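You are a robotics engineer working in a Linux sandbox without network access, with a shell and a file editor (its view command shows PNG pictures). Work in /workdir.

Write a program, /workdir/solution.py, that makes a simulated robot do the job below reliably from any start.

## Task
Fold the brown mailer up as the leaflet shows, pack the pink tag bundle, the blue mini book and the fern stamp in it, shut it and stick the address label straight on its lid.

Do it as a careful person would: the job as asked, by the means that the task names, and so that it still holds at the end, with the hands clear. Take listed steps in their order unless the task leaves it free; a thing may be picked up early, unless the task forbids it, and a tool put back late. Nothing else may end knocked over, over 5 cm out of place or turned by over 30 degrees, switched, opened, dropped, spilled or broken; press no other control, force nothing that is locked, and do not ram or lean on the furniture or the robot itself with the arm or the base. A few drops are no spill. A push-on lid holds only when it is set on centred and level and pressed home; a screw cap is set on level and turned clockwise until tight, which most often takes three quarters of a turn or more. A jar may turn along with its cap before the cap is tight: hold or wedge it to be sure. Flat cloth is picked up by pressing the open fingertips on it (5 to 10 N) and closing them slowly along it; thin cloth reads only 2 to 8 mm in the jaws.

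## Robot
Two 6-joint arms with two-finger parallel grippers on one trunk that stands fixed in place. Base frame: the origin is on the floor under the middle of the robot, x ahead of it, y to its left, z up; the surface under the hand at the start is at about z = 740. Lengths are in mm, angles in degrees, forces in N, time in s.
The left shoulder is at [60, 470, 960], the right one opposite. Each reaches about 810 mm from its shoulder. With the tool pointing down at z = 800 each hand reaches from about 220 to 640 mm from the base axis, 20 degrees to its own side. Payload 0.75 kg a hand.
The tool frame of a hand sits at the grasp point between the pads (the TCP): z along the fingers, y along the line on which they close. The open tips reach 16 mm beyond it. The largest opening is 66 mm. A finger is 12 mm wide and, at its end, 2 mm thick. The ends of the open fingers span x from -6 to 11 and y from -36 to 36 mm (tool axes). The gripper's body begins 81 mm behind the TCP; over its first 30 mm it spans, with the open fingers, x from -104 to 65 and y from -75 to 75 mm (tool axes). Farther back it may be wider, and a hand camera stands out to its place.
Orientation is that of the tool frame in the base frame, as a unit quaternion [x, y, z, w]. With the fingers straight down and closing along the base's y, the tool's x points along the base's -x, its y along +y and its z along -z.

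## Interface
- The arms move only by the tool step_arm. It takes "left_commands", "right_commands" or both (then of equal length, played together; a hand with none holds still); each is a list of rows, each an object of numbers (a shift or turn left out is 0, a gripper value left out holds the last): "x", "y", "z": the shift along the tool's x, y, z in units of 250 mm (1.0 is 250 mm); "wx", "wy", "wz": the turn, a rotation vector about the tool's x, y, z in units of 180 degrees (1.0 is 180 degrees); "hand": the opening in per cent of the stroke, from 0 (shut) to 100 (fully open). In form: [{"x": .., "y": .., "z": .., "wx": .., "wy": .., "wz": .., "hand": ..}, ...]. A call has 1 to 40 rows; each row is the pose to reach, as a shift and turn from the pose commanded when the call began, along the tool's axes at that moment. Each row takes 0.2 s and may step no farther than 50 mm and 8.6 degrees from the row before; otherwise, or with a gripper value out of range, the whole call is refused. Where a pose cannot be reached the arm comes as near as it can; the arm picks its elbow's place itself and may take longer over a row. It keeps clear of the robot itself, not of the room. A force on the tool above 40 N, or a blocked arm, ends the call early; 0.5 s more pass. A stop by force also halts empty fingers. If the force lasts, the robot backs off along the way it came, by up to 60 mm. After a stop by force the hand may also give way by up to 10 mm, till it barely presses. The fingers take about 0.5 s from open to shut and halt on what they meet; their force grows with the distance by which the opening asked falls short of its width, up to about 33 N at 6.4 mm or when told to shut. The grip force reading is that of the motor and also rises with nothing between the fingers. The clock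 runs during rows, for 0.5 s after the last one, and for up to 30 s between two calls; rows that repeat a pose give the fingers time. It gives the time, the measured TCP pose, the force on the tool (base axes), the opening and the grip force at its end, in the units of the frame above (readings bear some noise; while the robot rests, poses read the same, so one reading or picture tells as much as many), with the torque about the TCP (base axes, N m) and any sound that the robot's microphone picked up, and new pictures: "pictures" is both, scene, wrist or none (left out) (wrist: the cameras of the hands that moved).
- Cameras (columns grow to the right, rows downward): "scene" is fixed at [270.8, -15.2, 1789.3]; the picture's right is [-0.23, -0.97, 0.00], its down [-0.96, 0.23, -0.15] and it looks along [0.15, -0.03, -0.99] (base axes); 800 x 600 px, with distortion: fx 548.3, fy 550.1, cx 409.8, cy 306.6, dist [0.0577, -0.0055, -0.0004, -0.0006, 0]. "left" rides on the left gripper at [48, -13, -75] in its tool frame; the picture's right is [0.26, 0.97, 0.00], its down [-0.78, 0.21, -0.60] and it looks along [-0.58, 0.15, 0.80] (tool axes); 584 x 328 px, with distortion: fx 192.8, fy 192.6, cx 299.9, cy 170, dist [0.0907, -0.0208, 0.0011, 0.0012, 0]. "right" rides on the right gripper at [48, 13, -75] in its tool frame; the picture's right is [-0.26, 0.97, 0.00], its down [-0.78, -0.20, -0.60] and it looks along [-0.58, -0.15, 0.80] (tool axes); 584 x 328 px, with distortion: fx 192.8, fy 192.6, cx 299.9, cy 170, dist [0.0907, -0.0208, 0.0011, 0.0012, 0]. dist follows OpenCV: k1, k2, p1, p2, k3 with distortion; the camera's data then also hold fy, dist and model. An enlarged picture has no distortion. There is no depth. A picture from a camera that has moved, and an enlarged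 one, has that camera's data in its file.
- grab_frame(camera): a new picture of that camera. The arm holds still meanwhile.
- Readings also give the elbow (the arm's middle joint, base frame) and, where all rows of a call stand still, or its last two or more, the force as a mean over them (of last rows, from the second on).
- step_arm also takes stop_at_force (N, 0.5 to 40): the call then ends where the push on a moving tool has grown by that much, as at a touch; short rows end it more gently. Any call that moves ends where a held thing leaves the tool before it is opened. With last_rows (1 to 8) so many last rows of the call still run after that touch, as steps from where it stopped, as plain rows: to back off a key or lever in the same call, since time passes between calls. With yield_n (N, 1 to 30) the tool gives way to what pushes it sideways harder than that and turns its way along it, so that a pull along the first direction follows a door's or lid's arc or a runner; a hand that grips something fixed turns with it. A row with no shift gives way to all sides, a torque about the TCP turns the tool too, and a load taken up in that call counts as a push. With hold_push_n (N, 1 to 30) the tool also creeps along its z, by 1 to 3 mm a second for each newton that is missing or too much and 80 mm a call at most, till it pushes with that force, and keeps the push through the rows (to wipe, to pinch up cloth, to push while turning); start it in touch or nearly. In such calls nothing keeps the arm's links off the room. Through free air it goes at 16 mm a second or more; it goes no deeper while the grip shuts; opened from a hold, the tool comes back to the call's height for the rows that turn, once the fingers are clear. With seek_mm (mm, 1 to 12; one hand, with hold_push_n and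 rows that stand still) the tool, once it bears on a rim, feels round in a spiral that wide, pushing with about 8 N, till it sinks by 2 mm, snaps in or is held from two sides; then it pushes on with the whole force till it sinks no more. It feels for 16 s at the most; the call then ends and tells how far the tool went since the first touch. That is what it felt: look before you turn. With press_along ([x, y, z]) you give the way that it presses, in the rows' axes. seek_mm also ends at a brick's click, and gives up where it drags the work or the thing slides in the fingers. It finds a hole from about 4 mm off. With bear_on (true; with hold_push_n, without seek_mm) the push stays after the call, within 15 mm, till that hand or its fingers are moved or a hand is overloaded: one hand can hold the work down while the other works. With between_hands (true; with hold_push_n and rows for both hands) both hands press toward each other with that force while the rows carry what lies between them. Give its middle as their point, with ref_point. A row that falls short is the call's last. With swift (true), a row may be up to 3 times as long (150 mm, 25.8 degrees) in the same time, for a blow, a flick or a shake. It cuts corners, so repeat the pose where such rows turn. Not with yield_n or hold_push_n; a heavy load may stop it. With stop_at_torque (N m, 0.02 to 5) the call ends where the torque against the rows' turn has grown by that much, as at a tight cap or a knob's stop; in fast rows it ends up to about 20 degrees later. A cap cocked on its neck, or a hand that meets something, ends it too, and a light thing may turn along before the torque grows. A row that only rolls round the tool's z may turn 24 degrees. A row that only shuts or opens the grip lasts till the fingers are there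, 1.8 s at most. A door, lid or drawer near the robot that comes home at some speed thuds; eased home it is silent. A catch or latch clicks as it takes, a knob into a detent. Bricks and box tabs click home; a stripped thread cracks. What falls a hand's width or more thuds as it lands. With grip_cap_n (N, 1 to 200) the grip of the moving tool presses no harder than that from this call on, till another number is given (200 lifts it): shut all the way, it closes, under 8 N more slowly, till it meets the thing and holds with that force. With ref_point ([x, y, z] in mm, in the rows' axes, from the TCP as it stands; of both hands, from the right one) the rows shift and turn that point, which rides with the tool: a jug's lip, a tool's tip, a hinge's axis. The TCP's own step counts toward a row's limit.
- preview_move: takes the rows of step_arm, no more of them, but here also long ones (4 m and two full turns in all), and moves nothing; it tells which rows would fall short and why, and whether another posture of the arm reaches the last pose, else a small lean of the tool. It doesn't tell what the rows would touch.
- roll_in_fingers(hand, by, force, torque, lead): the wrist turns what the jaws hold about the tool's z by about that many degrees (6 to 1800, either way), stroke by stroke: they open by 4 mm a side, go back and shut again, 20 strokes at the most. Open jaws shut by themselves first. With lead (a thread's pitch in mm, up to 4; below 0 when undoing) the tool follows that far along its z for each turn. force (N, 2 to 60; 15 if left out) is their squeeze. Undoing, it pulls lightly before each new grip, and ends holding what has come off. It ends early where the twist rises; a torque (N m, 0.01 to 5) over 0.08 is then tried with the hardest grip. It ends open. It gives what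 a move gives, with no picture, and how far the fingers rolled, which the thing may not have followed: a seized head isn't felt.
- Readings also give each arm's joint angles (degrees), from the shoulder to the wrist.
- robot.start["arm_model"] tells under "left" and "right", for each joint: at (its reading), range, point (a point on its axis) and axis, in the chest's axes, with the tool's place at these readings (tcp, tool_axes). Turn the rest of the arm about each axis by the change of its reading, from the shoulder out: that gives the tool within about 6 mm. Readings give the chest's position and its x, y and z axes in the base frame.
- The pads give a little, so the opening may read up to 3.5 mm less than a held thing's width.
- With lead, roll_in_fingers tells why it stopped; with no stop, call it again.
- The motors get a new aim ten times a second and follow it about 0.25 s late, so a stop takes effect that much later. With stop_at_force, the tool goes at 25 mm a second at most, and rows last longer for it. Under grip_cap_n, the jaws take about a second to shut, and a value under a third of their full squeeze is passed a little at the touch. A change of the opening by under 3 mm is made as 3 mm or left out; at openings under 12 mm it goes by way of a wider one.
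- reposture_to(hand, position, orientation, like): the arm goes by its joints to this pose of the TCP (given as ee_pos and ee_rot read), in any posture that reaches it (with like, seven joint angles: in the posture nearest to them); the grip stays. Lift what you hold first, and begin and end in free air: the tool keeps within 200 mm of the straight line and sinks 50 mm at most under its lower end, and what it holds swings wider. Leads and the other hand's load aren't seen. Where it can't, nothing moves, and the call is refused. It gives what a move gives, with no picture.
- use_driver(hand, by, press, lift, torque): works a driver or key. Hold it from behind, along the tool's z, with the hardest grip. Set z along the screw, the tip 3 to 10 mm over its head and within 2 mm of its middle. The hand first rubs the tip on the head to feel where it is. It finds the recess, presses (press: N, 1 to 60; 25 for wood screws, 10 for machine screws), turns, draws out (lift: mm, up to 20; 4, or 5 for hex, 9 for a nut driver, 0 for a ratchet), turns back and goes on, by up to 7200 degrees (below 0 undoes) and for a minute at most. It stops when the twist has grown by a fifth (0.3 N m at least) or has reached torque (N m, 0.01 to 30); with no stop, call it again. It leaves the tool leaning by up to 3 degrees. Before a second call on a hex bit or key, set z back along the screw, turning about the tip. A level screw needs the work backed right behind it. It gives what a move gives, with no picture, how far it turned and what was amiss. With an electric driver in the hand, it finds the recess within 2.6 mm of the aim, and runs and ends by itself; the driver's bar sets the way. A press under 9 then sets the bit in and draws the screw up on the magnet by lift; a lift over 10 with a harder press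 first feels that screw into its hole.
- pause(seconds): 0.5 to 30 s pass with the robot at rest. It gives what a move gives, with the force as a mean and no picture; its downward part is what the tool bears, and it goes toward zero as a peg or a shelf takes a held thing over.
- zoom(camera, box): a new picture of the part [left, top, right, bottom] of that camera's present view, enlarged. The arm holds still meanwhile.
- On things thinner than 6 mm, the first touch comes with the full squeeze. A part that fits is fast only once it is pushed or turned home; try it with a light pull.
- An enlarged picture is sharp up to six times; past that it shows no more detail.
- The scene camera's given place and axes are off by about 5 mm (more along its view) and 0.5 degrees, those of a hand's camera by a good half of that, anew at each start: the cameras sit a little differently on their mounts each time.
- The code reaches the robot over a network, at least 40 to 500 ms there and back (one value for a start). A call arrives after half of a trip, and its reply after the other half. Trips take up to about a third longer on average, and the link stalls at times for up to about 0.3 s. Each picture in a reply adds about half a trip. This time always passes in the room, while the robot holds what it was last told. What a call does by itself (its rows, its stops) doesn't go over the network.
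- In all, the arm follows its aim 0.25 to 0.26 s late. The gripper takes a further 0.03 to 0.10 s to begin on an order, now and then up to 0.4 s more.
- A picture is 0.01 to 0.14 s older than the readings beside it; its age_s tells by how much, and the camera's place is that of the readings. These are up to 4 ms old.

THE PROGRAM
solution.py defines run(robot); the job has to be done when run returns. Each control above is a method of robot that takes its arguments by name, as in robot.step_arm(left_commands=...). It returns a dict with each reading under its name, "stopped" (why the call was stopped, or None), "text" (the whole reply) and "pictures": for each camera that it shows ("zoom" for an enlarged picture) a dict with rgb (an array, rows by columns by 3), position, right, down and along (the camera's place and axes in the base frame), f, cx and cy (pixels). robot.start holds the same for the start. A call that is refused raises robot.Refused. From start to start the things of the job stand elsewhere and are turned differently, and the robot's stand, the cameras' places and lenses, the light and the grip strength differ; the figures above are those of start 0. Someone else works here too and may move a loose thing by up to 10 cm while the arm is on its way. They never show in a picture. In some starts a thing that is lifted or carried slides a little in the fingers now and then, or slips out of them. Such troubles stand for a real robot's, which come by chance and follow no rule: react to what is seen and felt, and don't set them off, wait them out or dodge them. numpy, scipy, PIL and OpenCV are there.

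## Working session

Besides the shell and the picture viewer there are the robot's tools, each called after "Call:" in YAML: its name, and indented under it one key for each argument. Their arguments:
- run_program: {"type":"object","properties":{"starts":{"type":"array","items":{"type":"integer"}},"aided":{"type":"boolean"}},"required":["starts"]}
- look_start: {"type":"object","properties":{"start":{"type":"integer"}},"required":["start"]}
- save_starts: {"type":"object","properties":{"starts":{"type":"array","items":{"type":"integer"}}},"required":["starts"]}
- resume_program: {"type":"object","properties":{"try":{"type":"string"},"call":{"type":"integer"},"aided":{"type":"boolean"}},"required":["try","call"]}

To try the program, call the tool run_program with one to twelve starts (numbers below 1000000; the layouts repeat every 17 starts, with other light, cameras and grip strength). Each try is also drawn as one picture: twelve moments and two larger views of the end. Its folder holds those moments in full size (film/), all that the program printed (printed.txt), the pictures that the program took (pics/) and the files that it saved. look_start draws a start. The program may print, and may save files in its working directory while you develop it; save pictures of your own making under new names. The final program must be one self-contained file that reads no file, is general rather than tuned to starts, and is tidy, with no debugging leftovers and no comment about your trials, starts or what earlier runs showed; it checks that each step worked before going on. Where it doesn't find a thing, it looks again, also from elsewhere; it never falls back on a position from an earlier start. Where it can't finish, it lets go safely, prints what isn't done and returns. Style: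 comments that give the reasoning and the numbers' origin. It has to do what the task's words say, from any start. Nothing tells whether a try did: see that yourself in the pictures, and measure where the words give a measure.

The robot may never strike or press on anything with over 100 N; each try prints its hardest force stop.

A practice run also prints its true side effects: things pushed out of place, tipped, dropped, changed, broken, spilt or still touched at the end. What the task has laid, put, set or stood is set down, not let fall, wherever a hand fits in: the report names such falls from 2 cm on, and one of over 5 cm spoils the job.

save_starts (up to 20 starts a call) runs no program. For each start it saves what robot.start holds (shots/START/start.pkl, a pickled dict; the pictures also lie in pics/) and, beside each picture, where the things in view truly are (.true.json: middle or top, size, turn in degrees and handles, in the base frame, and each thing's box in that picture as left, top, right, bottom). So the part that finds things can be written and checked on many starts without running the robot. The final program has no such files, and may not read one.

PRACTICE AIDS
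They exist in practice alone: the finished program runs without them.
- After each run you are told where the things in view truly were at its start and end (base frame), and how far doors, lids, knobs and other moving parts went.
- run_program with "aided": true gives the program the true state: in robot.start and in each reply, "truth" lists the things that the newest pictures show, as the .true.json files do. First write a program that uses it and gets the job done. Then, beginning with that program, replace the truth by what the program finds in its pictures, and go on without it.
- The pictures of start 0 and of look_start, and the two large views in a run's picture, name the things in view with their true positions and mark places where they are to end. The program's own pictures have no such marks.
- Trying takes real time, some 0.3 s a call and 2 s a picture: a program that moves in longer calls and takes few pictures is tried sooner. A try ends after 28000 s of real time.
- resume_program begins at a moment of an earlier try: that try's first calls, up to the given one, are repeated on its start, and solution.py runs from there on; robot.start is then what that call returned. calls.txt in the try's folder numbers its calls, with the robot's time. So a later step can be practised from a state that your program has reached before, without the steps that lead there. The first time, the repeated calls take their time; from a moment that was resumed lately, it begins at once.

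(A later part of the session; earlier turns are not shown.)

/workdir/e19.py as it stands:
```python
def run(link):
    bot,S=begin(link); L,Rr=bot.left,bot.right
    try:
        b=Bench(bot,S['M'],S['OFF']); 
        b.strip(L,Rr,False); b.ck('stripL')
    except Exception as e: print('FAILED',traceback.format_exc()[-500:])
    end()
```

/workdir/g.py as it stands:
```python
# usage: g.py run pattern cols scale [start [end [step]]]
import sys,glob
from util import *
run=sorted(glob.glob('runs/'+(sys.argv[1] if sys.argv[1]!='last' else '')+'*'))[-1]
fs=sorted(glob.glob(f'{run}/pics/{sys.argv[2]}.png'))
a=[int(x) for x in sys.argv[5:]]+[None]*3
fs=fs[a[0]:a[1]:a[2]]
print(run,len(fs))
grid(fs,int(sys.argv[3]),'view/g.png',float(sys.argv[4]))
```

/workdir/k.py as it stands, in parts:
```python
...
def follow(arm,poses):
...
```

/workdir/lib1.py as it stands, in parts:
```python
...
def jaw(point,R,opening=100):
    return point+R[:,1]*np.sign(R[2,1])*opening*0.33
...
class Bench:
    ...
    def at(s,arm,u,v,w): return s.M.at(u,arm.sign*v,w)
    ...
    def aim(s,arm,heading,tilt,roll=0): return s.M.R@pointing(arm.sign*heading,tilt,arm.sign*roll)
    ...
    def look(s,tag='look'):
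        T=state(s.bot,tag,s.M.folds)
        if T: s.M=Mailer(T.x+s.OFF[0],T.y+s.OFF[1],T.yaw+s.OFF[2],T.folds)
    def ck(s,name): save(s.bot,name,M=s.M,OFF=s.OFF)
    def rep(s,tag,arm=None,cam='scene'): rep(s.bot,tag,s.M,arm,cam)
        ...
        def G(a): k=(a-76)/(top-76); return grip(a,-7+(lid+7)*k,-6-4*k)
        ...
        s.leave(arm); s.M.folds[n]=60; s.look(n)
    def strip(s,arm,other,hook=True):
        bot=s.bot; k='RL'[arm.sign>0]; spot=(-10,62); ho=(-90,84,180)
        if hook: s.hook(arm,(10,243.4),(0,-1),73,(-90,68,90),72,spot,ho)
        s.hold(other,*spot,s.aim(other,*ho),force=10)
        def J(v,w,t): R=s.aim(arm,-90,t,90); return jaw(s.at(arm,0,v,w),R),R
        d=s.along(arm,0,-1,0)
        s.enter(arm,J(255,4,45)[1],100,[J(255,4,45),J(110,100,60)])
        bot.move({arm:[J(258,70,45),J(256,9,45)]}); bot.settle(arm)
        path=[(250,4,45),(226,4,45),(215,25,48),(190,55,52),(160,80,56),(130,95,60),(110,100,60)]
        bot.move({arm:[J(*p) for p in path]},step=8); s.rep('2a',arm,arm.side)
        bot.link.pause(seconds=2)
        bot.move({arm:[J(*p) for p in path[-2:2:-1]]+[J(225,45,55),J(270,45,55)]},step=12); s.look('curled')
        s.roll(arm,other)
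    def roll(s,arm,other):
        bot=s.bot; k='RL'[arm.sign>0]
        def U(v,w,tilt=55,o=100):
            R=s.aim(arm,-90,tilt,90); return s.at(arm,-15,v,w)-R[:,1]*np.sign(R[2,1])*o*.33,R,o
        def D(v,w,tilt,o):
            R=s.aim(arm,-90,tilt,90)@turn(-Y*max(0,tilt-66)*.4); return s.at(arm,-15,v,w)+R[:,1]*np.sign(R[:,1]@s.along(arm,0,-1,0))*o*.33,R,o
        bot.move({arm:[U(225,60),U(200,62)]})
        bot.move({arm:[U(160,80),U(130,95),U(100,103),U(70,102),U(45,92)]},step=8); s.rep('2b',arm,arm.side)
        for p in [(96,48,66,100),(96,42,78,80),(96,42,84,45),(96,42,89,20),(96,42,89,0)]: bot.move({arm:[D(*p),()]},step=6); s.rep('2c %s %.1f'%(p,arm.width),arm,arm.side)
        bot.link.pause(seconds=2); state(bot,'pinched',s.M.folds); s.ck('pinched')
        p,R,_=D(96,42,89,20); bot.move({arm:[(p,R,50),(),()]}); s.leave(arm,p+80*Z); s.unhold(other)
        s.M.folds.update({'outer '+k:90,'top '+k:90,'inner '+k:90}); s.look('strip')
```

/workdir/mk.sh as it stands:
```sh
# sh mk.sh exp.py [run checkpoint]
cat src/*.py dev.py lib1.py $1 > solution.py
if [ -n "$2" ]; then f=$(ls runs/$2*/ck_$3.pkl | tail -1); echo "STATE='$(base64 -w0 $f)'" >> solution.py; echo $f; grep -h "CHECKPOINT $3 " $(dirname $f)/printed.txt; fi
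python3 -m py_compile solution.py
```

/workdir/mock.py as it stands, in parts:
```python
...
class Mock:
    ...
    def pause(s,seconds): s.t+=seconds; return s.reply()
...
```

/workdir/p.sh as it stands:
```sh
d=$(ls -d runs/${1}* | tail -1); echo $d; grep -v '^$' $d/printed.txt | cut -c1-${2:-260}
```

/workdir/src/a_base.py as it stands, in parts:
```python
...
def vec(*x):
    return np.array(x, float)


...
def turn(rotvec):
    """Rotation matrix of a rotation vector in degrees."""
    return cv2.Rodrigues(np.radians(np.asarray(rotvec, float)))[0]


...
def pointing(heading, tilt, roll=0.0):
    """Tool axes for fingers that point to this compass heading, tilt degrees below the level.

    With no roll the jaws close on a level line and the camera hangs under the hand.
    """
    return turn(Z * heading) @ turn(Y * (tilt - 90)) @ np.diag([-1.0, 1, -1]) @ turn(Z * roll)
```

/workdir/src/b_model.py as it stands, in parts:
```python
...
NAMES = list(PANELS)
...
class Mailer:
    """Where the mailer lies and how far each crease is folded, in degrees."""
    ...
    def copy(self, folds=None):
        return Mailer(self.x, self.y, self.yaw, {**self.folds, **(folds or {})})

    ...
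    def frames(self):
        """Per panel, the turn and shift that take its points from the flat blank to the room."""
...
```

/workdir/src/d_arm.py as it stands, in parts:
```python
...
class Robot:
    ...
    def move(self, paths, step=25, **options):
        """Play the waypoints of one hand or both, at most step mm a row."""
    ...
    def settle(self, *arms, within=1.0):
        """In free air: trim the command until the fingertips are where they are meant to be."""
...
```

```bash
cd /workdir; sh p.sh 030 260; tail -5 runs/030_start16/calls.txt
```

```text
runs/030_start16
NOTE 447 stops so far: 1, the hardest at 48 N
NOTE 447 stopped in row 3 (left hand): the force on the tool passed its limit at 48 N (the readings are from after the stop); the commanded pose is now the measured one
FAILED 923, in run
    b.strip(L,Rr,False); b.ck('stripL')
    ~~~~~~~^^^^^^^^^^^^
  File "solution.py", line 903, in strip
    bot.move({arm:[J(*p) for p in path]},step=8); s.rep('2a',arm,arm.side)
    ~~~~~~~~^^^^^^^^^^^^^^^^^^^^^^^^^^^^^^^^^^^^
  File "solution.py", line 438, in move
    raise Failed(self.reply['stopped'])
<run_path>.Failed: stopped in row 3 (left hand): the force on the tool passed its limit at 48 N (the readings are from after the stop); the commanded pose is now the measured one
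443 712.8 s step_arm
444 713.6 s step_arm
445 714.5 s step_arm
446 715.3 s step_arm
447 716.5 s step_arm
```

View /workdir/runs/030_start16/film.png

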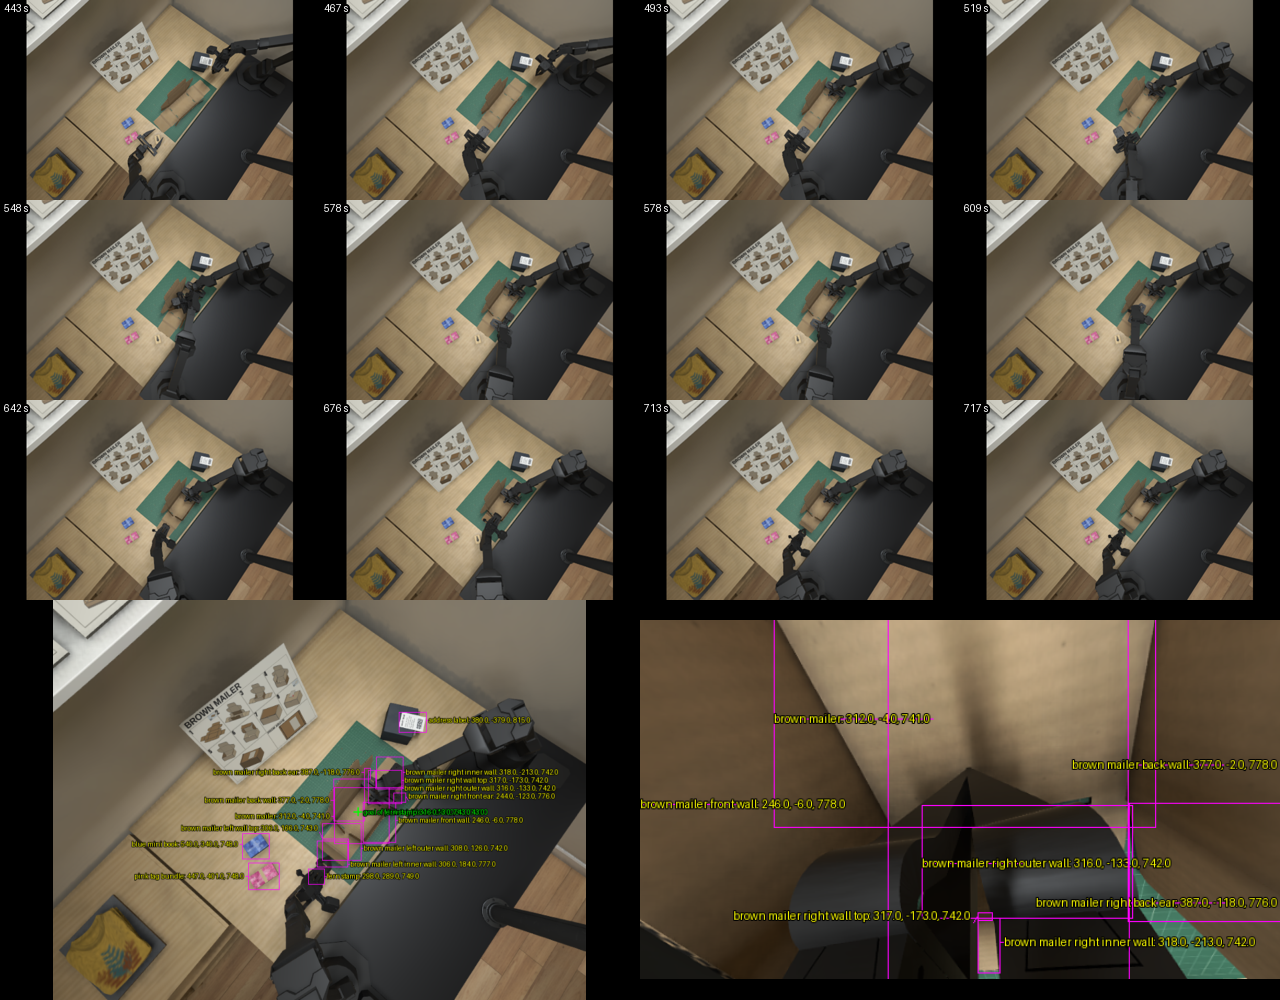

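```bash
cd /workdir
python3 - <<'E'
s=open('lib1.py').read()
s=s.replace("bot.move({arm:[J(258,70,45),J(256,9,45)]}); bot.settle(arm)\n        path=[(250,4,45),(226,4,45),(215,25,48),(190,55,52),(160,80,56),(130,95,60),(110,100,60)]",
"bot.move({arm:[J(258,70,55),J(252,9,55) if hook else J(235,25,55)]}); bot.settle(arm)\n        path=[(248,4,55),(230,4,55)]*hook+[(218,25,55),(190,55,55),(160,80,56),(130,95,60),(110,100,60)]")
s=s.replace("for p in path[-2:2:-1]]","for p in path[-2:-5:-1]]").replace("J(255,4,45)","J(255,4,55)")
open('lib1.py','w').write(s)
E
sh mk.sh e19.py 029 stripL; python3 mock.py 16 | grep -v '@332'
```

```text
runs/029_start16/ck_stripL.pkl
CHECKPOINT stripL call 433
MOCK call 457 hands near 29.0
CHECKPOINT pinched call 464
MOCK call 465 hands near 26.0
MOCK call 466 left limit [  39.   -1.  112. -171.  -75.   41.]
CHECKPOINT stripL call 470
start 16 t 50 calls 37
```

Call:
resume_program:
  try: "029_start16"
  call: 433
  aided: true

```text
start 16: the program ran to its end; ended at 754 s after 43 calls; force stops 0; side effects: none; picture: runs/031_start16/film.png
truly, at the start (base frame, mm): brown mailer middle [332.0, -29.0, 741.0], turned -87.0 degrees; pink tag bundle middle [447.0, 401.0, 748.0], turned -108.0 degrees; brown mailer inside top [336.0, -29.0, 743.0], turned -87.0 degrees; blue mini book middle [540.0, 340.0, 748.0], turned 75.0 degrees; fern stamp middle [297.0, 290.0, 748.0], turned -36.0 degrees; address label middle [380.0, -379.0, 815.0], turned -65.0 degrees; brown mailer back wall middle [430.0, -23.0, 741.0], turned to -0.0 degrees (shut 90.0, open 0.0); brown mailer front wall middle [234.0, -35.0, 741.0], turned to 0.0 degrees (shut 90.0, open 0.0); brown mailer right outer wall middle [339.0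, -159.0, 741.0], turned to 0.0 degrees (shut 90.0, open 0.0); brown mailer right back ear middle [435.0, -141.0, 741.0], turned to 0.0 degrees (shut 90.0, open 0.0); brown mailer right front ear middle [242.0, -152.0, 741.0], turned to -0.0 degrees (shut 90.0, open 0.0); brown mailer left outer wall middle [324.0, 101.0, 741.0], turned to 0.0 degrees (shut 90.0, open 0.0); brown mailer right wall top middle [342.0, -199.0, 741.0], turned to 0.0 degrees (shut 90.0, open 0.0); brown mailer left back ear middle [421.0, 94.0, 741.0], turned to 0.0 degrees (shut 90.0, open 0.0); brown mailer left front ear middle [228.0, 83.0, 741.0], turned to -0.0 degrees (shut 90.0, open 0.0); brown mailer lid middle [526.0, -18.0, 741.0], turned to -0.0 degrees (shut 90.0, open 0.0)
truly, at the end (base frame, mm): brown mailer middle [311.0, -2.0, 741.0], turned -89.0 degrees; pink tag bundle middle [447.0, 401.0, 748.0], turned -108.0 degrees; brown mailer inside top [315.0, -2.0, 743.0], turned -89.0 degrees; blue mini book middle [540.0, 340.0, 748.0], turned 75.0 degrees; fern stamp middle [297.0, 291.0, 748.0], turned -36.0 degrees; address label middle [380.0, -379.0, 815.0], turned -65.0 degrees; brown mailer left inner wall middle [307.0, 183.0, 779.0], turned to 59.2 degrees (shut 90.0, open 0.0); brown mailer left lid wing middle [390.0, 109.0, 873.0], turned to 2.8 degrees (shut 90.0, open 0.0); brown mailer right lid wing middle [397.0, -109.0, 873.0], turned to -0.6 degrees (shut 90.0, open 0.0); brown mailer right inner wall middle [317.0, -211.0, 742.0], turned to 0.1 degrees (shut 90.0, open 0.0); brown mailer left wall top middle [307.0, 168.0, 745.0], turned to 8.2 degrees (shut 90.0, open 0.0); brown mailer right wall top middle [316.0, -172.0, 742.0], turned to 0.1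 degrees (shut 90.0, open 0.0); label feeder middle [414.0, -363.0, 777.0], turned -65.0 degrees; brown mailer left front ear middle [271.0, 89.0, 780.0], turned to 84.7 degrees (shut 90.0, open 0.0); brown mailer right front ear middle [243.0, -121.0, 776.0], turned to -12.0 degrees (shut 90.0, open 0.0); brown mailer left back ear middle [348.0, 95.0, 779.0], turned to 76.5 degrees (shut 90.0, open 0.0)
truly, parts that move: brown mailer back wall turns from 90 (shut) to 0 (open) degrees: -0 at the start, -0 to 83.9 on the way, 83.6 at the end; brown mailer front wall turns from 90 (shut) to 0 (open) degrees: 0 at the start, 0 to 84.1 on the way, 83.3 at the end; brown mailer right outer wall turns from 90 (shut) to 0 (open) degrees: 0 at the start, 0 to 0 on the way, 0 at the end; brown mailer right back ear turns from 90 (shut) to 0 (open) degrees: 0 at the start, -12.9 to 0 on the way, -12.9 at the end; brown mailer right front ear turns from 90 (shut) to 0 (open) degrees: -0 at the start, -12 to -0 on the way, -12 at the end; brown mailer left outer wall turns from 90 (shut) to 0 (open) degrees: 0 at the start, 0 to 2 on the way, 2 at the end; brown mailer right wall top turns from 90 (shut) to 0 (open) degrees: 0 at the start, 0 to 0.1 on the way, 0.1 at the end; brown mailer left back ear turns from 90 (shut) to 0 (open) degrees: 0 at the start, 0 to 76.5 on the way, 76.5 at the end
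```

```bash
cd /workdir; sh p.sh 031 200 | head -8;  python3 g.py 031 '*_left' 3 0.7 0 6
```

```text
runs/031_start16
448 2a  tip [ -1.  83. 115.] err [-1.3  2.  -1.7] F [-3.  5.  0.] back=84 backearL=76 backearR=-13 front=84 frontearL=85 frontearR=-12 innerL=57 lid=-6 wingL=3 @312,-4,741 y2 t0
453 curled front=84 back=84 topL=6 innerL=43 frontearR=-12 backearR=-13 @312,-4 y2 ? ['lid', 'front ear L', 'back ear L', 'wing L', 'wing R']
456 2b  tip [-14.  72.  71.] err [ 0.8  0.3 -1.7] F [-3.  4.  2.] back=84 backearL=76 backearR=-13 front=84 frontearL=85 frontearR=-12 outerL=2 wingL=3 @312,-4,741 y2 t0
458 2c (96, 48, 66, 100) 66.0  tip [-15.  66.  58.] err [ 0.5  0.6 -3. ] F [-2.  5.  1.] back=84 backearL=76 backearR=-13 front=84 frontearL=85 frontearR=-12 innerL=59 outerL=2 @312,-4,741 y2 t0
460 2c (96, 42, 78, 80) 53.0  tip [-14.  72.  44.] err [ 0.9  1.4 -3.1] F [-3.  6.  2.] back=84 backearL=76 backearR=-13 front=84 frontearL=85 frontearR=-12 outerL=2 topL=8 @312,-4,741 y2 t0
462 2c (96, 42, 84, 45) 29.9  tip [-14.  83.  42.] err [ 0.7  1.7 -1.7] F [-3.  6.  0.] back=84 backearL=76 backearR=-13 front=84 frontearL=85 frontearR=-12 innerL=59 outerL=2 topL=8 @312,-4,741 y2 t0
464 2c (96, 42, 89, 20) 13.0  tip [-14.  91.  42.] err [1.1 1.5 0.1] F [-3.  5.  2.] back=84 backearL=76 backearR=-13 front=84 frontearL=85 frontearR=-12 innerL=59 outerL=2 topL=8 @312,-4,741 y2 t0
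runs/031_start16 6
```

View /workdir/view/g.png

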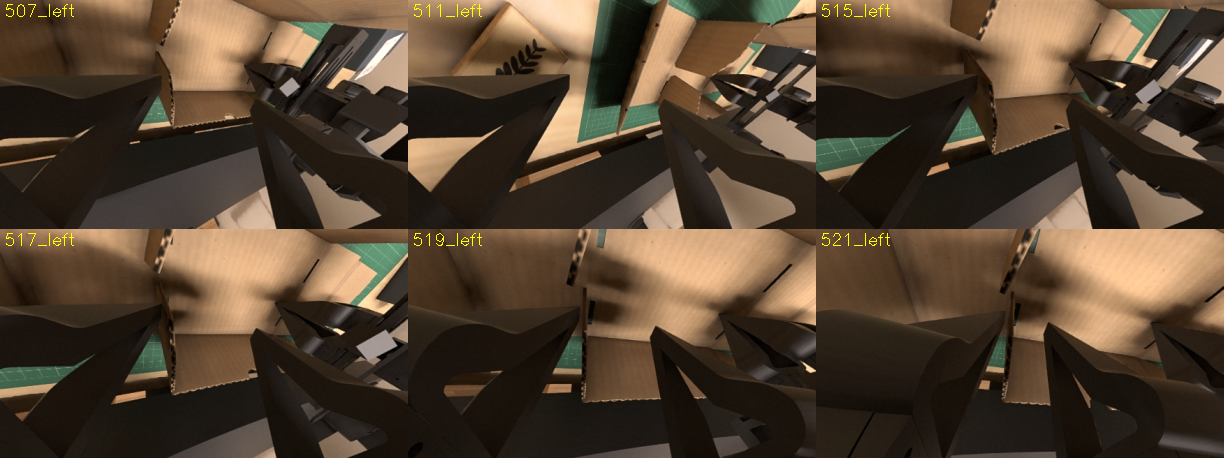

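```bash
cd /workdir; python3 - <<'E'
s=open('lib1.py').read()
s=s.replace("[(218,25,55),(190,55,55),(160,80,56),(130,95,60),(110,100,60)]","[(205,6,55),(178,7,55),(169,25,55),(157,48,55),(139,66,58),(118,77,62),(105,79,62)]")
s=s.replace("for p in path[-2:-5:-1]]+[J(225,45,55),J(270,45,55)]","for p in path[-2:-5:-1]]+[J(225,35,55),J(260,35,55)]")
s=s.replace("bot.move({arm:[U(225,60),U(200,62)]})\n        bot.move({arm:[U(160,80),U(130,95),U(100,103),U(70,102),U(45,92)]},step=8); s.rep('2b',arm,arm.side)",
"bot.move({arm:[U(235,48,55,60),U(190,45,55,60)]})\n        for path in ([U(163,46,55,60),U(148,63,55,80),U(130,76)],[U(110,83),U(90,88),U(70,95)],[U(45,90)]): bot.move({arm:path},step=8); s.rep('2b',arm,arm.side)")
open('lib1.py','w').write(s)
E
sh mk.sh e19.py 029 stripL; python3 mock.py 16 | grep -v '@332'
```

```text
runs/029_start16/ck_stripL.pkl
CHECKPOINT stripL call 433
MOCK call 461 hands near 29.0
CHECKPOINT pinched call 468
MOCK call 469 hands near 26.0
MOCK call 470 left limit [  39.   -1.  112. -171.  -75.   41.]
CHECKPOINT stripL call 474
start 16 t 51 calls 41
```

Call:
resume_program:
  try: "029_start16"
  call: 433
  aided: true

```text
start 16: the program ran to its end; ended at 753 s after 43 calls; force stops 0; side effects: none; picture: runs/032_start16/film.png
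truly, at the start (base frame, mm): brown mailer middle [332.0, -29.0, 741.0], turned -87.0 degrees; pink tag bundle middle [447.0, 401.0, 748.0], turned -108.0 degrees; brown mailer inside top [336.0, -29.0, 743.0], turned -87.0 degrees; blue mini book middle [540.0, 340.0, 748.0], turned 75.0 degrees; fern stamp middle [297.0, 290.0, 748.0], turned -36.0 degrees; address label middle [380.0, -379.0, 815.0], turned -65.0 degrees; brown mailer back wall middle [430.0, -23.0, 741.0], turned to -0.0 degrees (shut 90.0, open 0.0); brown mailer front wall middle [234.0, -35.0, 741.0], turned to 0.0 degrees (shut 90.0, open 0.0); brown mailer right outer wall middle [339.0, -159.0, 741.0], turned to 0.0 degrees (shut 90.0, open 0.0); brown mailer right back ear middle [435.0, -141.0, 741.0], turned to 0.0 degrees (shut 90.0, open 0.0); brown mailer right front ear middle [242.0, -152.0, 741.0], turned to -0.0 degrees (shut 90.0, open 0.0); brown mailer left outer wall middle [324.0, 101.0, 741.0], turned to 0.0 degrees (shut 90.0, open 0.0); brown mailer right wall top middle [342.0, -199.0, 741.0], turned to 0.0 degrees (shut 90.0, open 0.0); brown mailer left back ear middle [421.0, 94.0, 741.0], turned to 0.0 degrees (shut 90.0, open 0.0); brown mailer left front ear middle [228.0, 83.0, 741.0], turned to -0.0 degrees (shut 90.0, open 0.0); brown mailer lid middle [526.0, -18.0, 741.0], turned to -0.0 degrees (shut 90.0, open 0.0)
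truly, at the end (base frame, mm): brown mailer middle [311.0, -4.0, 742.0], turned -88.0 degrees; pink tag bundle middle [447.0, 401.0, 748.0], turned -108.0 degrees; brown mailer inside top [315.0, -4.0, 743.0], turned -88.0 degrees; blue mini book middle [540.0, 340.0, 748.0], turned 75.0 degrees; fern stamp middle [297.0, 291.0, 748.0], turned -36.0 degrees; address label middle [380.0, -379.0, 815.0], turned -65.0 degrees; brown mailer left inner wall middle [306.0, 177.0, 784.0], turned to 63.4 degrees (shut 90.0, open 0.0); brown mailer left lid wing middle [389.0, 108.0, 873.0], turned to 2.8 degrees (shut 90.0, open 0.0); brown mailer right lid wing middle [397.0, -111.0, 873.0], turned to -0.6 degrees (shut 90.0, open 0.0); brown mailer right inner wall middle [318.0, -213.0, 742.0], turned to 0.1 degrees (shut 90.0, open 0.0); brown mailer left wall top middle [306.0, 166.0, 748.0], turned to 8.3 degrees (shut 90.0, open 0.0); brown mailer right wall top middle [316.0, -174.0, 742.0], turned to 0.1 degrees (shut 90.0, open 0.0); label feeder middle [414.0, -363.0, 777.0], turned -65.0 degrees; brown mailer right front ear middle [243.0, -123.0, 775.0], turned to -12.0 degrees (shut 90.0, open 0.0); brown mailer left front ear middle [269.0, 88.0, 780.0], turned to 84.7 degrees (shut 90.0, open 0.0); brown mailer right back ear middle [386.0, -118.0, 776.0], turned to -12.9 degrees (shut 90.0, open 0.0)
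truly, parts that move: brown mailer back wall turns from 90 (shut) to 0 (open) degrees: -0 at the start, -0 to 83.9 on the way, 83.9 at the end; brown mailer front wall turns from 90 (shut) to 0 (open) degrees: 0 at the start, 0 to 84.1 on the way, 81.6 at the end; brown mailer right outer wall turns from 90 (shut) to 0 (open) degrees: 0 at the start, 0 to 0 on the way, 0 at the end; brown mailer right back ear turns from 90 (shut) to 0 (open) degrees: 0 at the start, -12.9 to 0 on the way, -12.9 at the end; brown mailer right front ear turns from 90 (shut) to 0 (open) degrees: -0 at the start, -12 to -0 on the way, -12 at the end; brown mailer left outer wall turns from 90 (shut) to 0 (open) degrees: 0 at the start, 0 to 13.8 on the way, 4.8 at the end; brown mailer right wall top turns from 90 (shut) to 0 (open) degrees: 0 at the start, 0 to 0.1 on the way, 0.1 at the end; brown mailer left back ear turns from 90 (shut) to 0 (open) degrees: 0 at the start, 0 to 76.5 on the way, 76.5 at the end
```

```bash
cd /workdir; sh p.sh 032 220 | sed 's/backearR=-13//; s/frontearR=-12//';  python3 g.py 032 '*_left' 4 0.55
```

```text
runs/032_start16
444 2a  tip [-2. 76. 95.] err [-2.  -0.1  1. ] F [-3.  5.  0.] back=84 backearL=76  front=84 frontearL=85  lid=-6 outerL=3 wingL=3 @312,-4,741 y2 t0
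449 curled front=84 back=84 lid=-5 outerL=2 topL=6 innerL=43   @312,-3 y2 ? ['front ear L', 'back ear L', 'wing L']
452 2b  tip [-14. 158.  58.] err [0.7 0.9 1.3] F [ 0.  2. -4.] back=84 backearL=76  front=84 frontearL=85  innerL=97 outerL=14 topL=15 @312,-3,741 y2 t0
454 2b  tip [-15.  97.  76.] err [0.5 0.4 0.2] F [-2.  6.  2.] back=84 backearL=76  front=84 frontearL=85  innerL=111 outerL=13 topL=18 @312,-3,741 y2 t0
456 2b  tip [-14.  73.  72.] err [1.2 0.9 1.3] F [-1.  5.  3.] back=84 backearL=76  front=84 frontearL=85  innerL=120 outerL=8 wingL=3 @312,-3,741 y2 t0
458 2c (96, 48, 66, 100) 65.8  tip [-16.  65.  62.] err [-0.7 -1.3  0.3] F [-2.  5.  1.] back=84 backearL=76  front=84 frontearL=85  innerL=63 outerL=5 topL=8 @312,-3,741 y2 t0
460 2c (96, 42, 78, 80) 52.8  tip [-16.  69.  49.] err [-0.7 -0.8  1.1] F [-3.  6.  2.] back=84 backearL=76  front=84 frontearL=85  innerL=63 outerL=5 topL=8 @312,-3,741 y2 t0
462 2c (96, 42, 84, 45) 29.7  tip [-14.  82.  45.] err [0.7 0.4 1.5] F [-4.  5.  1.] back=84 backearL=76  front=82 frontearL=85  innerL=63 outerL=5 topL=8 @312,-3,741 y2 t0
464 2c (96, 42, 89, 20) 12.8  tip [-15.  89.  44.] err [-0.1 -0.4  2.1] F [-4.  5.  0.] back=84 backearL=76  front=82 frontearL=85  innerL=63 outerL=5 topL=8 @312,-3,741 y2 t0
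466 2c (96, 42, 89, 0) 2.0  tip [-15.  91.  45.] err [ 0.1 -5.4  3. ] F [  4. -11.  -1.] back=84 backearL=76  front=82 frontearL=87  innerL=63 outerL=5 topL=8 @312,-3,741 y2 t0
470 pinched front=82 back=84 frontearL=87 backearL=76 outerL=5 topL=8 innerL=63   @312,-3 y2 ? ['lid', 'wing L', 'wing R', 'top R', 'inner R']
CHECKPOINT pinched call 470
476 strip front=83 back=84 lid=-6 frontearL=85 backearL=76 wingL=3 outerL=4 topL=8 innerL=63   @311,-4 y2 ? []
CHECKPOINT stripL call 476
runs/032_start16 12
```

View /workdir/view/g.png

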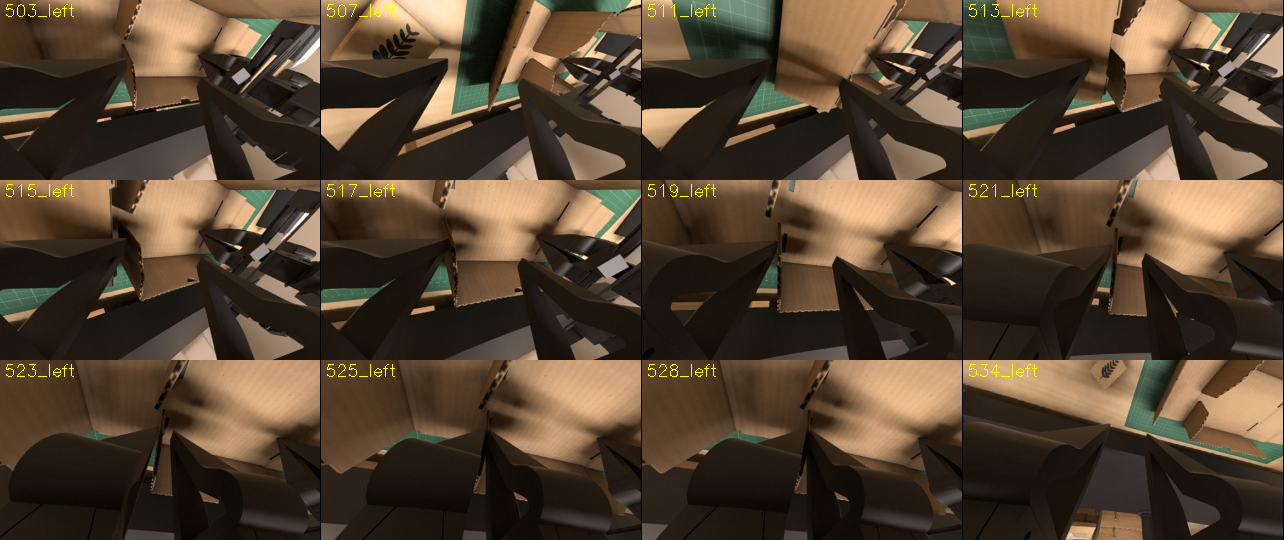

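```bash
cd /workdir
python3 - <<'E'
s=open('lib1.py').read()
i=s.index("        path=[(248,4,55)"); j=s.index("        s.roll(arm,other)")
s=s[:i]+'''        def G(outer,top,inner,opening=0,r=38):
            Rs,ts=s.M.copy({'outer '+k:outer,'top '+k:top,'inner '+k:inner}).frames(); i=NAMES.index('inner '+k)
            return Rs[i]@vec(-8,arm.sign*(173.1+r),1.5+0.33*opening-1.5*(opening>0))+ts[i],Rs[i]@pointing(-90*arm.sign,0,90*arm.sign),opening
        bot.move({arm:[J(*p) for p in [(248,4,55),(228,5,55)]*hook+[(212,18,55)]]+[G(2,8,45,100)]},step=8); s.rep('under',arm,arm.side)
        bot.move({arm:[G(2,8,45,o) for o in (80,60,40,25,12,0,0,0,0)]}); s.rep('gripped %.1f'%arm.width,arm,arm.side)
        for part in ([(15,8,40),(30,8,33),(45,8,26)],[(60,8,19),(75,8,12),(91,8,5)]):
            bot.move({arm:[G(*f) for f in part]},step=10); s.rep('raised',arm,arm.side)
        bot.link.pause(seconds=6)
        bot.move({arm:[G(*f) for f in [(75,8,10),(55,8,15)]]},step=12)
        p,R,_=G(55,8,15); bot.move({arm:[(p,R,50),(),()]}); bot.move({arm:[(p-55*R[:,2],),(s.at(arm,-8,250,130),)]}); s.look('curled'); s.ck('raised')
'''+s[j:]
s=s.replace("bot.move({arm:[U(235,48,55,60),U(190,45,55,60)]})\n        for path in ([U(163,46,55,60),U(148,63,55,80),U(130,76)],[U(110,83),U(90,88),U(70,95)],[U(45,90)])",
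"bot.move({arm:[U(225,45,55,60),U(175,42,55,60)]})\n        for path in ([U(146,45,55,60),U(130,57,55,80),U(112,63),U(99,66)],[U(95,80),U(86,90),U(70,97)],[U(45,90)])")
open('lib1.py','w').write(s)
E
sh mk.sh e19.py 029 stripL; python3 mock.py 16 | grep -v '@332'
```

```text
runs/029_start16/ck_stripL.pkl
CHECKPOINT stripL call 433
FAILED e 929, in run
    b.strip(L,Rr,False); b.ck('stripL')
    ~~~~~~~^^^^^^^^^^^^
  File "solution.py", line 908, in strip
    bot.move({arm:[G(*f) for f in part]},step=10); s.rep('raised',arm,arm.side)
    ~~~~~~~~^^^^^^^^^^^^^^^^^^^^^^^^^^^^^^^^^^^^^
  File "solution.py", line 424, in move
    rows = self.plan(paths, step)
  File "solution.py", line 417, in plan
    raise Failed('the %s hand cannot reach %s' % (arm.side, np.round(goal[arm][0])))
Failed: the left hand cannot reach [294. 134. 849.]

start 16 t 22 calls 13
```

Call:
resume_program:
  try: "029_start16"
  call: 433
  aided: true

```text
start 16: the program ran to its end; ended at 720 s after 16 calls; force stops 0; side effects: parcel is still touched; parcel left inner is still touched; picture: runs/033_start16/film.png
truly, at the start (base frame, mm): brown mailer middle [332.0, -29.0, 741.0], turned -87.0 degrees; pink tag bundle middle [447.0, 401.0, 748.0], turned -108.0 degrees; brown mailer inside top [336.0, -29.0, 743.0], turned -87.0 degrees; blue mini book middle [540.0, 340.0, 748.0], turned 75.0 degrees; fern stamp middle [297.0, 290.0, 748.0], turned -36.0 degrees; address label middle [380.0, -379.0, 815.0], turned -65.0 degrees; brown mailer back wall middle [430.0, -23.0, 741.0], turned to -0.0 degrees (shut 90.0, open 0.0); brown mailer front wall middle [234.0, -35.0, 741.0], turned to 0.0 degrees (shut 90.0, open 0.0); brown mailer right outer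 wall middle [339.0, -159.0, 741.0], turned to 0.0 degrees (shut 90.0, open 0.0); brown mailer right back ear middle [435.0, -141.0, 741.0], turned to 0.0 degrees (shut 90.0, open 0.0); brown mailer right front ear middle [242.0, -152.0, 741.0], turned to -0.0 degrees (shut 90.0, open 0.0); brown mailer left outer wall middle [324.0, 101.0, 741.0], turned to 0.0 degrees (shut 90.0, open 0.0); brown mailer right wall top middle [342.0, -199.0, 741.0], turned to 0.0 degrees (shut 90.0, open 0.0); brown mailer left back ear middle [421.0, 94.0, 741.0], turned to 0.0 degrees (shut 90.0, open 0.0); brown mailer left front ear middle [228.0, 83.0, 741.0], turned to -0.0 degrees (shut 90.0, open 0.0); brown mailer lid middle [526.0, -18.0, 741.0], turned to -0.0 degrees (shut 90.0, open 0.0)
truly, at the end (base frame, mm): brown mailer middle [312.0, -4.0, 742.0], turned -88.0 degrees; pink tag bundle middle [447.0, 401.0, 748.0], turned -108.0 degrees; brown mailer inside top [316.0, -4.0, 743.0], turned -88.0 degrees; blue mini book middle [540.0, 340.0, 748.0], turned 75.0 degrees; fern stamp middle [297.0, 291.0, 748.0], turned -36.0 degrees; address label middle [380.0, -379.0, 815.0], turned -65.0 degrees; brown mailer left inner wall middle [307.0, 154.0, 831.0], turned to 30.9 degrees (shut 90.0, open 0.0); brown mailer left wall top middle [307.0, 146.0, 793.0], turned to 7.0 degrees (shut 90.0, open 0.0); brown mailer right outer wall middle [316.0, -134.0, 741.0], turned to 0.0 degrees (shut 90.0, open 0.0); brown mailer right front ear middle [244.0, -123.0, 776.0], turned to -12.0 degrees (shut 90.0, open 0.0); brown mailer front wall middle [246.0, -6.0, 778.0], turned to 84.1 degrees (shut 90.0, open 0.0); brown mailer left outer wall middle [308.0, 117.0, 766.0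], turned to 42.1 degrees (shut 90.0, open 0.0); brown mailer right back ear middle [388.0, -118.0, 776.0], turned to -12.9 degrees (shut 90.0, open 0.0); brown mailer back wall middle [378.0, -2.0, 778.0], turned to 82.4 degrees (shut 90.0, open 0.0); brown mailer left front ear middle [271.0, 88.0, 779.0], turned to 84.7 degrees (shut 90.0, open 0.0); brown mailer right wall top middle [317.0, -173.0, 742.0], turned to 0.1 degrees (shut 90.0, open 0.0)
truly, parts that move: brown mailer back wall turns from 90 (shut) to 0 (open) degrees: -0 at the start, -0 to 83.9 on the way, 82.4 at the end; brown mailer front wall turns from 90 (shut) to 0 (open) degrees: 0 at the start, 0 to 84.1 on the way, 84.1 at the end; brown mailer right outer wall turns from 90 (shut) to 0 (open) degrees: 0 at the start, 0 to 0 on the way, 0 at the end; brown mailer right back ear turns from 90 (shut) to 0 (open) degrees: 0 at the start, -12.9 to 0 on the way, -12.9 at the end; brown mailer right front ear turns from 90 (shut) to 0 (open) degrees: -0 at the start, -12 to -0 on the way, -12 at the end; brown mailer left outer wall turns from 90 (shut) to 0 (open) degrees: 0 at the start, 0 to 42.1 on the way, 42.1 at the end; brown mailer right wall top turns from 90 (shut) to 0 (open) degrees: 0 at the start, 0 to 0.1 on the way, 0.1 at the end; brown mailer left back ear turns from 90 (shut) to 0 (open) degrees: 0 at the start, 0 to 76.5 on the way, 76.5 at the end
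```

```bash
cd /workdir; sh p.sh 033 220 | sed 's/backearR=-13//; s/frontearR=-12//';  python3 g.py 033 '*_left' 4 0.55
```

```text
runs/033_start16
445 under  tip [ -8. 170.  57.] err [0.4 0.7 2.1] F [ 1.  1. -5.] back=84 backearL=76  front=84 frontearL=85  innerL=57 topL=8 @312,-3,741 y2 t0
447 gripped 1.8  tip [ -9. 195.  35.] err [-1.4  0.7 -1.2] F [ 0. -1.  3.] back=84  front=84 frontearL=85  innerL=47 topL=8 @312,-4,741 y2 t0
449 raised  tip [ -9. 158.  95.] err [-1.   1.6 -0.5] F [-3.  5. -2.] back=82  front=84 frontearL=85  innerL=31 outerL=42 topL=7 @312,-4,742 y2 t0
FAILED un
    b.strip(L,Rr,False); b.ck('stripL')
    ~~~~~~~^^^^^^^^^^^^
  File "solution.py", line 908, in strip
    bot.move({arm:[G(*f) for f in part]},step=10); s.rep('raised',arm,arm.side)
    ~~~~~~~~^^^^^^^^^^^^^^^^^^^^^^^^^^^^^^^^^^^^^
  File "solution.py", line 424, in move
    rows = self.plan(paths, step)
  File "solution.py", line 417, in plan
    raise Failed('the %s hand cannot reach %s' % (arm.side, np.round(goal[arm][0])))
<run_path>.Failed: the left hand cannot reach [294. 134. 849.]
runs/033_start16 3
```

View /workdir/view/g.png

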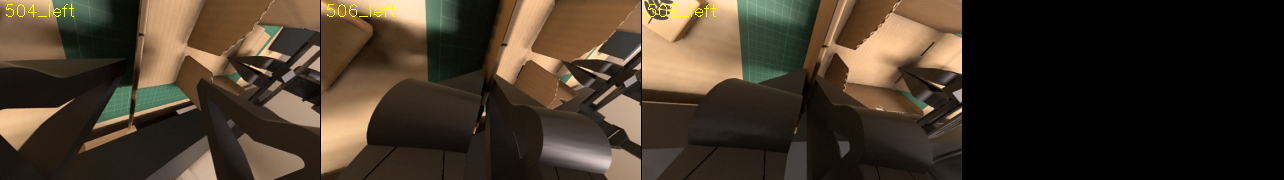

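```bash
cd /workdir; cat > /tmp/a.py <<'E'
exec(open('k.py').read())
exec(open('lib1.py').read())
class B: pass
for arm,x,y,yaw in ((L,312,-4,2),(L,300,-60,0),(L,300,40,0),(Rr,300,60,0),(Rr,300,-20,0)):
  s=Bench(B(),Mailer(x,y,yaw,dict(front=86,back=85)),0); k='RL'[arm.sign>0]
  for roll in (90,-90):
    def G(outer,top,inner,opening=0,r=38):
            Rs,ts=s.M.copy({'outer '+k:outer,'top '+k:top,'inner '+k:inner}).frames(); i=NAMES.index('inner '+k)
            return Rs[i]@vec(-8,arm.sign*(173.1+r),1.5+0.33*opening-1.5*(opening>0))+ts[i],Rs[i]@pointing(-90*arm.sign,0,roll*arm.sign),opening
    ps=[G(2,8,45,100)]+[G(*f) for f in [(2,8,45),(15,8,40),(30,8,33),(45,8,26),(60,8,19),(75,8,12),(91,8,5)]]
    print(arm.side,x,y,yaw,roll,follow(arm,ps))
E
python3 /tmp/a.py
```

```text
left 312 -4 2 90 ['margin -70 j5 25..83 j4 -6..85 j6 137..245 elbow 74', 'margin -11 j5 -83..-25 j4 -186..-95 j6 -43..65 elbow 74']
left 312 -4 2 -90 ['margin 34 j5 26..83 j4 -6..84 j6 -42..65 elbow 73', 'margin -70 j5 -83..-26 j4 -186..-96 j6 138..245 elbow 73']
left 300 -60 0 90 ['margin -71 j5 25..91 j4 -6..83 j6 146..246 elbow 55', 'margin -11 j5 -91..-25 j4 -186..-97 j6 -34..66 elbow 55']
left 300 -60 0 -90 ['margin 24 j5 25..92 j4 -6..81 j6 -33..65 elbow 55', 'margin -70 j5 -92..-25 j4 -186..-99 j6 147..245 elbow 55']
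left 300 40 0 90 ['margin -68 j5 28..76 j4 -7..82 j6 131..243 elbow 88', 'margin -12 j5 -76..-28 j4 -187..-98 j6 -49..63 elbow 88']
left 300 40 0 -90 ['margin 37 j5 28..77 j4 -7..80 j6 -49..62 elbow 88', 'margin -67 j5 -77..-28 j4 -187..-100 j6 131..242 elbow 88']
right 300 60 0 90 ['margin -71 j5 25..91 j4 -6..83 j6 146..246 elbow 56', 'margin -11 j5 -91..-25 j4 -186..-97 j6 -34..66 elbow 56']
right 300 60 0 -90 ['margin 24 j5 25..92 j4 -6..81 j6 -33..65 elbow 55', 'margin -70 j5 -92..-25 j4 -186..-99 j6 147..245 elbow 55']
right 300 -20 0 90 ['margin -68 j5 27..79 j4 -7..83 j6 133..243 elbow 83', 'margin -12 j5 -79..-27 j4 -187..-97 j6 -47..63 elbow 83']
right 300 -20 0 -90 ['margin 39 j5 27..79 j4 -7..82 j6 -46..63 elbow 82', 'margin -68 j5 -79..-27 j4 -187..-98 j6 134..243 elbow 82']
```

```bash
cd /workdir; python3 - <<'E'
s=open('lib1.py').read()
i=s.index("    def strip(s,arm,other")
t=s[i:]
t=t.replace("(-90,68,90),72","(-90,68,-90),48").replace("s.aim(arm,-90,t,90); return jaw(s.at(arm,0,v,w),R),R","s.aim(arm,-90,t,-90); return jaw(s.at(arm,-33,v,w),R),R")
t=t.replace("vec(-8,arm.sign*(173.1+r)","vec(-33,arm.sign*(173.1+r)").replace("0,90*arm.sign),opening","0,-90*arm.sign),opening").replace("s.at(arm,-8,250,130)","s.at(arm,-33,250,130)")
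t=t.replace("s.aim(arm,-90,tilt,90); return s.at(arm,-15,v,w)","s.aim(arm,-90,tilt,-90); return s.at(arm,-33,v,w)")
t=t.replace("s.aim(arm,-90,tilt,90)@turn(-Y*max(0,tilt-66)*.4); return s.at(arm,-15,v,w)","s.aim(arm,-90,tilt,-90); return s.at(arm,-33,v,w)")
t=t.replace("spot=(-10,62); ho=(-90,84,180)","spot=(0,62); ho=(-90,84,180)")
open('lib1.py','w').write(s[:i]+t)
E
sh mk.sh e19.py 029 stripL; python3 mock.py 16 | grep -v '@332'
```

```text
runs/029_start16/ck_stripL.pkl
CHECKPOINT stripL call 433
CHECKPOINT raised call 455
MOCK: joint jump left [ -3.   5.   2.  22.  -1. -25.]
MOCK call 469 hands near 29.0
CHECKPOINT pinched call 476
MOCK call 477 hands near 29.0
CHECKPOINT stripL call 482
start 16 t 62 calls 49
```

Call:
resume_program:
  try: "029_start16"
  call: 433
  aided: true

```text
start 16: the program ran to its end; ended at 768 s after 51 calls; force stops 0; side effects: none; picture: runs/034_start16/film.png
truly, at the start (base frame, mm): brown mailer middle [332.0, -29.0, 741.0], turned -87.0 degrees; pink tag bundle middle [447.0, 401.0, 748.0], turned -108.0 degrees; brown mailer inside top [336.0, -29.0, 743.0], turned -87.0 degrees; blue mini book middle [540.0, 340.0, 748.0], turned 75.0 degrees; fern stamp middle [297.0, 290.0, 748.0], turned -36.0 degrees; address label middle [380.0, -379.0, 815.0], turned -65.0 degrees; brown mailer back wall middle [430.0, -23.0, 741.0], turned to -0.0 degrees (shut 90.0, open 0.0); brown mailer front wall middle [234.0, -35.0, 741.0], turned to 0.0 degrees (shut 90.0, open 0.0); brown mailer right outer wall middle [339.0, -159.0, 741.0], turned to 0.0 degrees (shut 90.0, open 0.0); brown mailer right back ear middle [435.0, -141.0, 741.0], turned to 0.0 degrees (shut 90.0, open 0.0); brown mailer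 right front ear middle [242.0, -152.0, 741.0], turned to -0.0 degrees (shut 90.0, open 0.0); brown mailer left outer wall middle [324.0, 101.0, 741.0], turned to 0.0 degrees (shut 90.0, open 0.0); brown mailer right wall top middle [342.0, -199.0, 741.0], turned to 0.0 degrees (shut 90.0, open 0.0); brown mailer left back ear middle [421.0, 94.0, 741.0], turned to 0.0 degrees (shut 90.0, open 0.0); brown mailer left front ear middle [228.0, 83.0, 741.0], turned to -0.0 degrees (shut 90.0, open 0.0); brown mailer lid middle [526.0, -18.0, 741.0], turned to -0.0 degrees (shut 90.0, open 0.0)
truly, at the end (base frame, mm): brown mailer middle [310.0, 1.0, 741.0], turned -88.0 degrees; pink tag bundle middle [447.0, 401.0, 748.0], turned -108.0 degrees; brown mailer inside top [314.0, 1.0, 743.0], turned -88.0 degrees; blue mini book middle [540.0, 340.0, 748.0], turned 75.0 degrees; fern stamp middle [297.0, 291.0, 748.0], turned -36.0 degrees; address label middle [380.0, -379.0, 815.0], turned -65.0 degrees; brown mailer left wall top middle [305.0, 140.0, 802.0], turned to 22.2 degrees (shut 90.0, open 0.0); brown mailer left inner wall middle [306.0, 111.0, 825.0], turned to 72.7 degrees (shut 90.0, open 0.0); brown mailer left lid wing middle [394.0, 113.0, 872.0], turned to 2.8 degrees (shut 90.0, open 0.0); brown mailer right lid wing middle [403.0, -106.0, 871.0], turned to -0.6 degrees (shut 90.0, open 0.0); brown mailer right inner wall middle [317.0, -208.0, 742.0], turned to 0.1 degrees (shut 90.0, open 0.0); brown mailer left outer wall middle [306.0, 117.0, 770.0], turned to 51.3 degrees (shut 90.0, open 0.0); brown mailer right wall top middle [316.0, -169.0, 742.0], turned to 0.1 degrees (shut 90.0, open 0.0); label feeder middle [414.0, -363.0, 777.0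], turned -65.0 degrees; brown mailer right front ear middle [242.0, -119.0, 776.0], turned to -12.0 degrees (shut 90.0, open 0.0); brown mailer right back ear middle [387.0, -114.0, 775.0], turned to -12.9 degrees (shut 90.0, open 0.0)
truly, parts that move: brown mailer back wall turns from 90 (shut) to 0 (open) degrees: -0 at the start, -0 to 83 on the way, 80.7 at the end; brown mailer front wall turns from 90 (shut) to 0 (open) degrees: 0 at the start, 0 to 84.1 on the way, 83.1 at the end; brown mailer right outer wall turns from 90 (shut) to 0 (open) degrees: 0 at the start, 0 to 0.3 on the way, 0 at the end; brown mailer right back ear turns from 90 (shut) to 0 (open) degrees: 0 at the start, -12.9 to 0 on the way, -12.9 at the end; brown mailer right front ear turns from 90 (shut) to 0 (open) degrees: -0 at the start, -12 to -0 on the way, -12 at the end; brown mailer left outer wall turns from 90 (shut) to 0 (open) degrees: 0 at the start, 0 to 90.7 on the way, 51.3 at the end; brown mailer right wall top turns from 90 (shut) to 0 (open) degrees: 0 at the start, 0 to 0.1 on the way, 0.1 at the end; brown mailer left back ear turns from 90 (shut) to 0 (open) degrees: 0 at the start, 0 to 92.2 on the way, 89.9 at the end
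```

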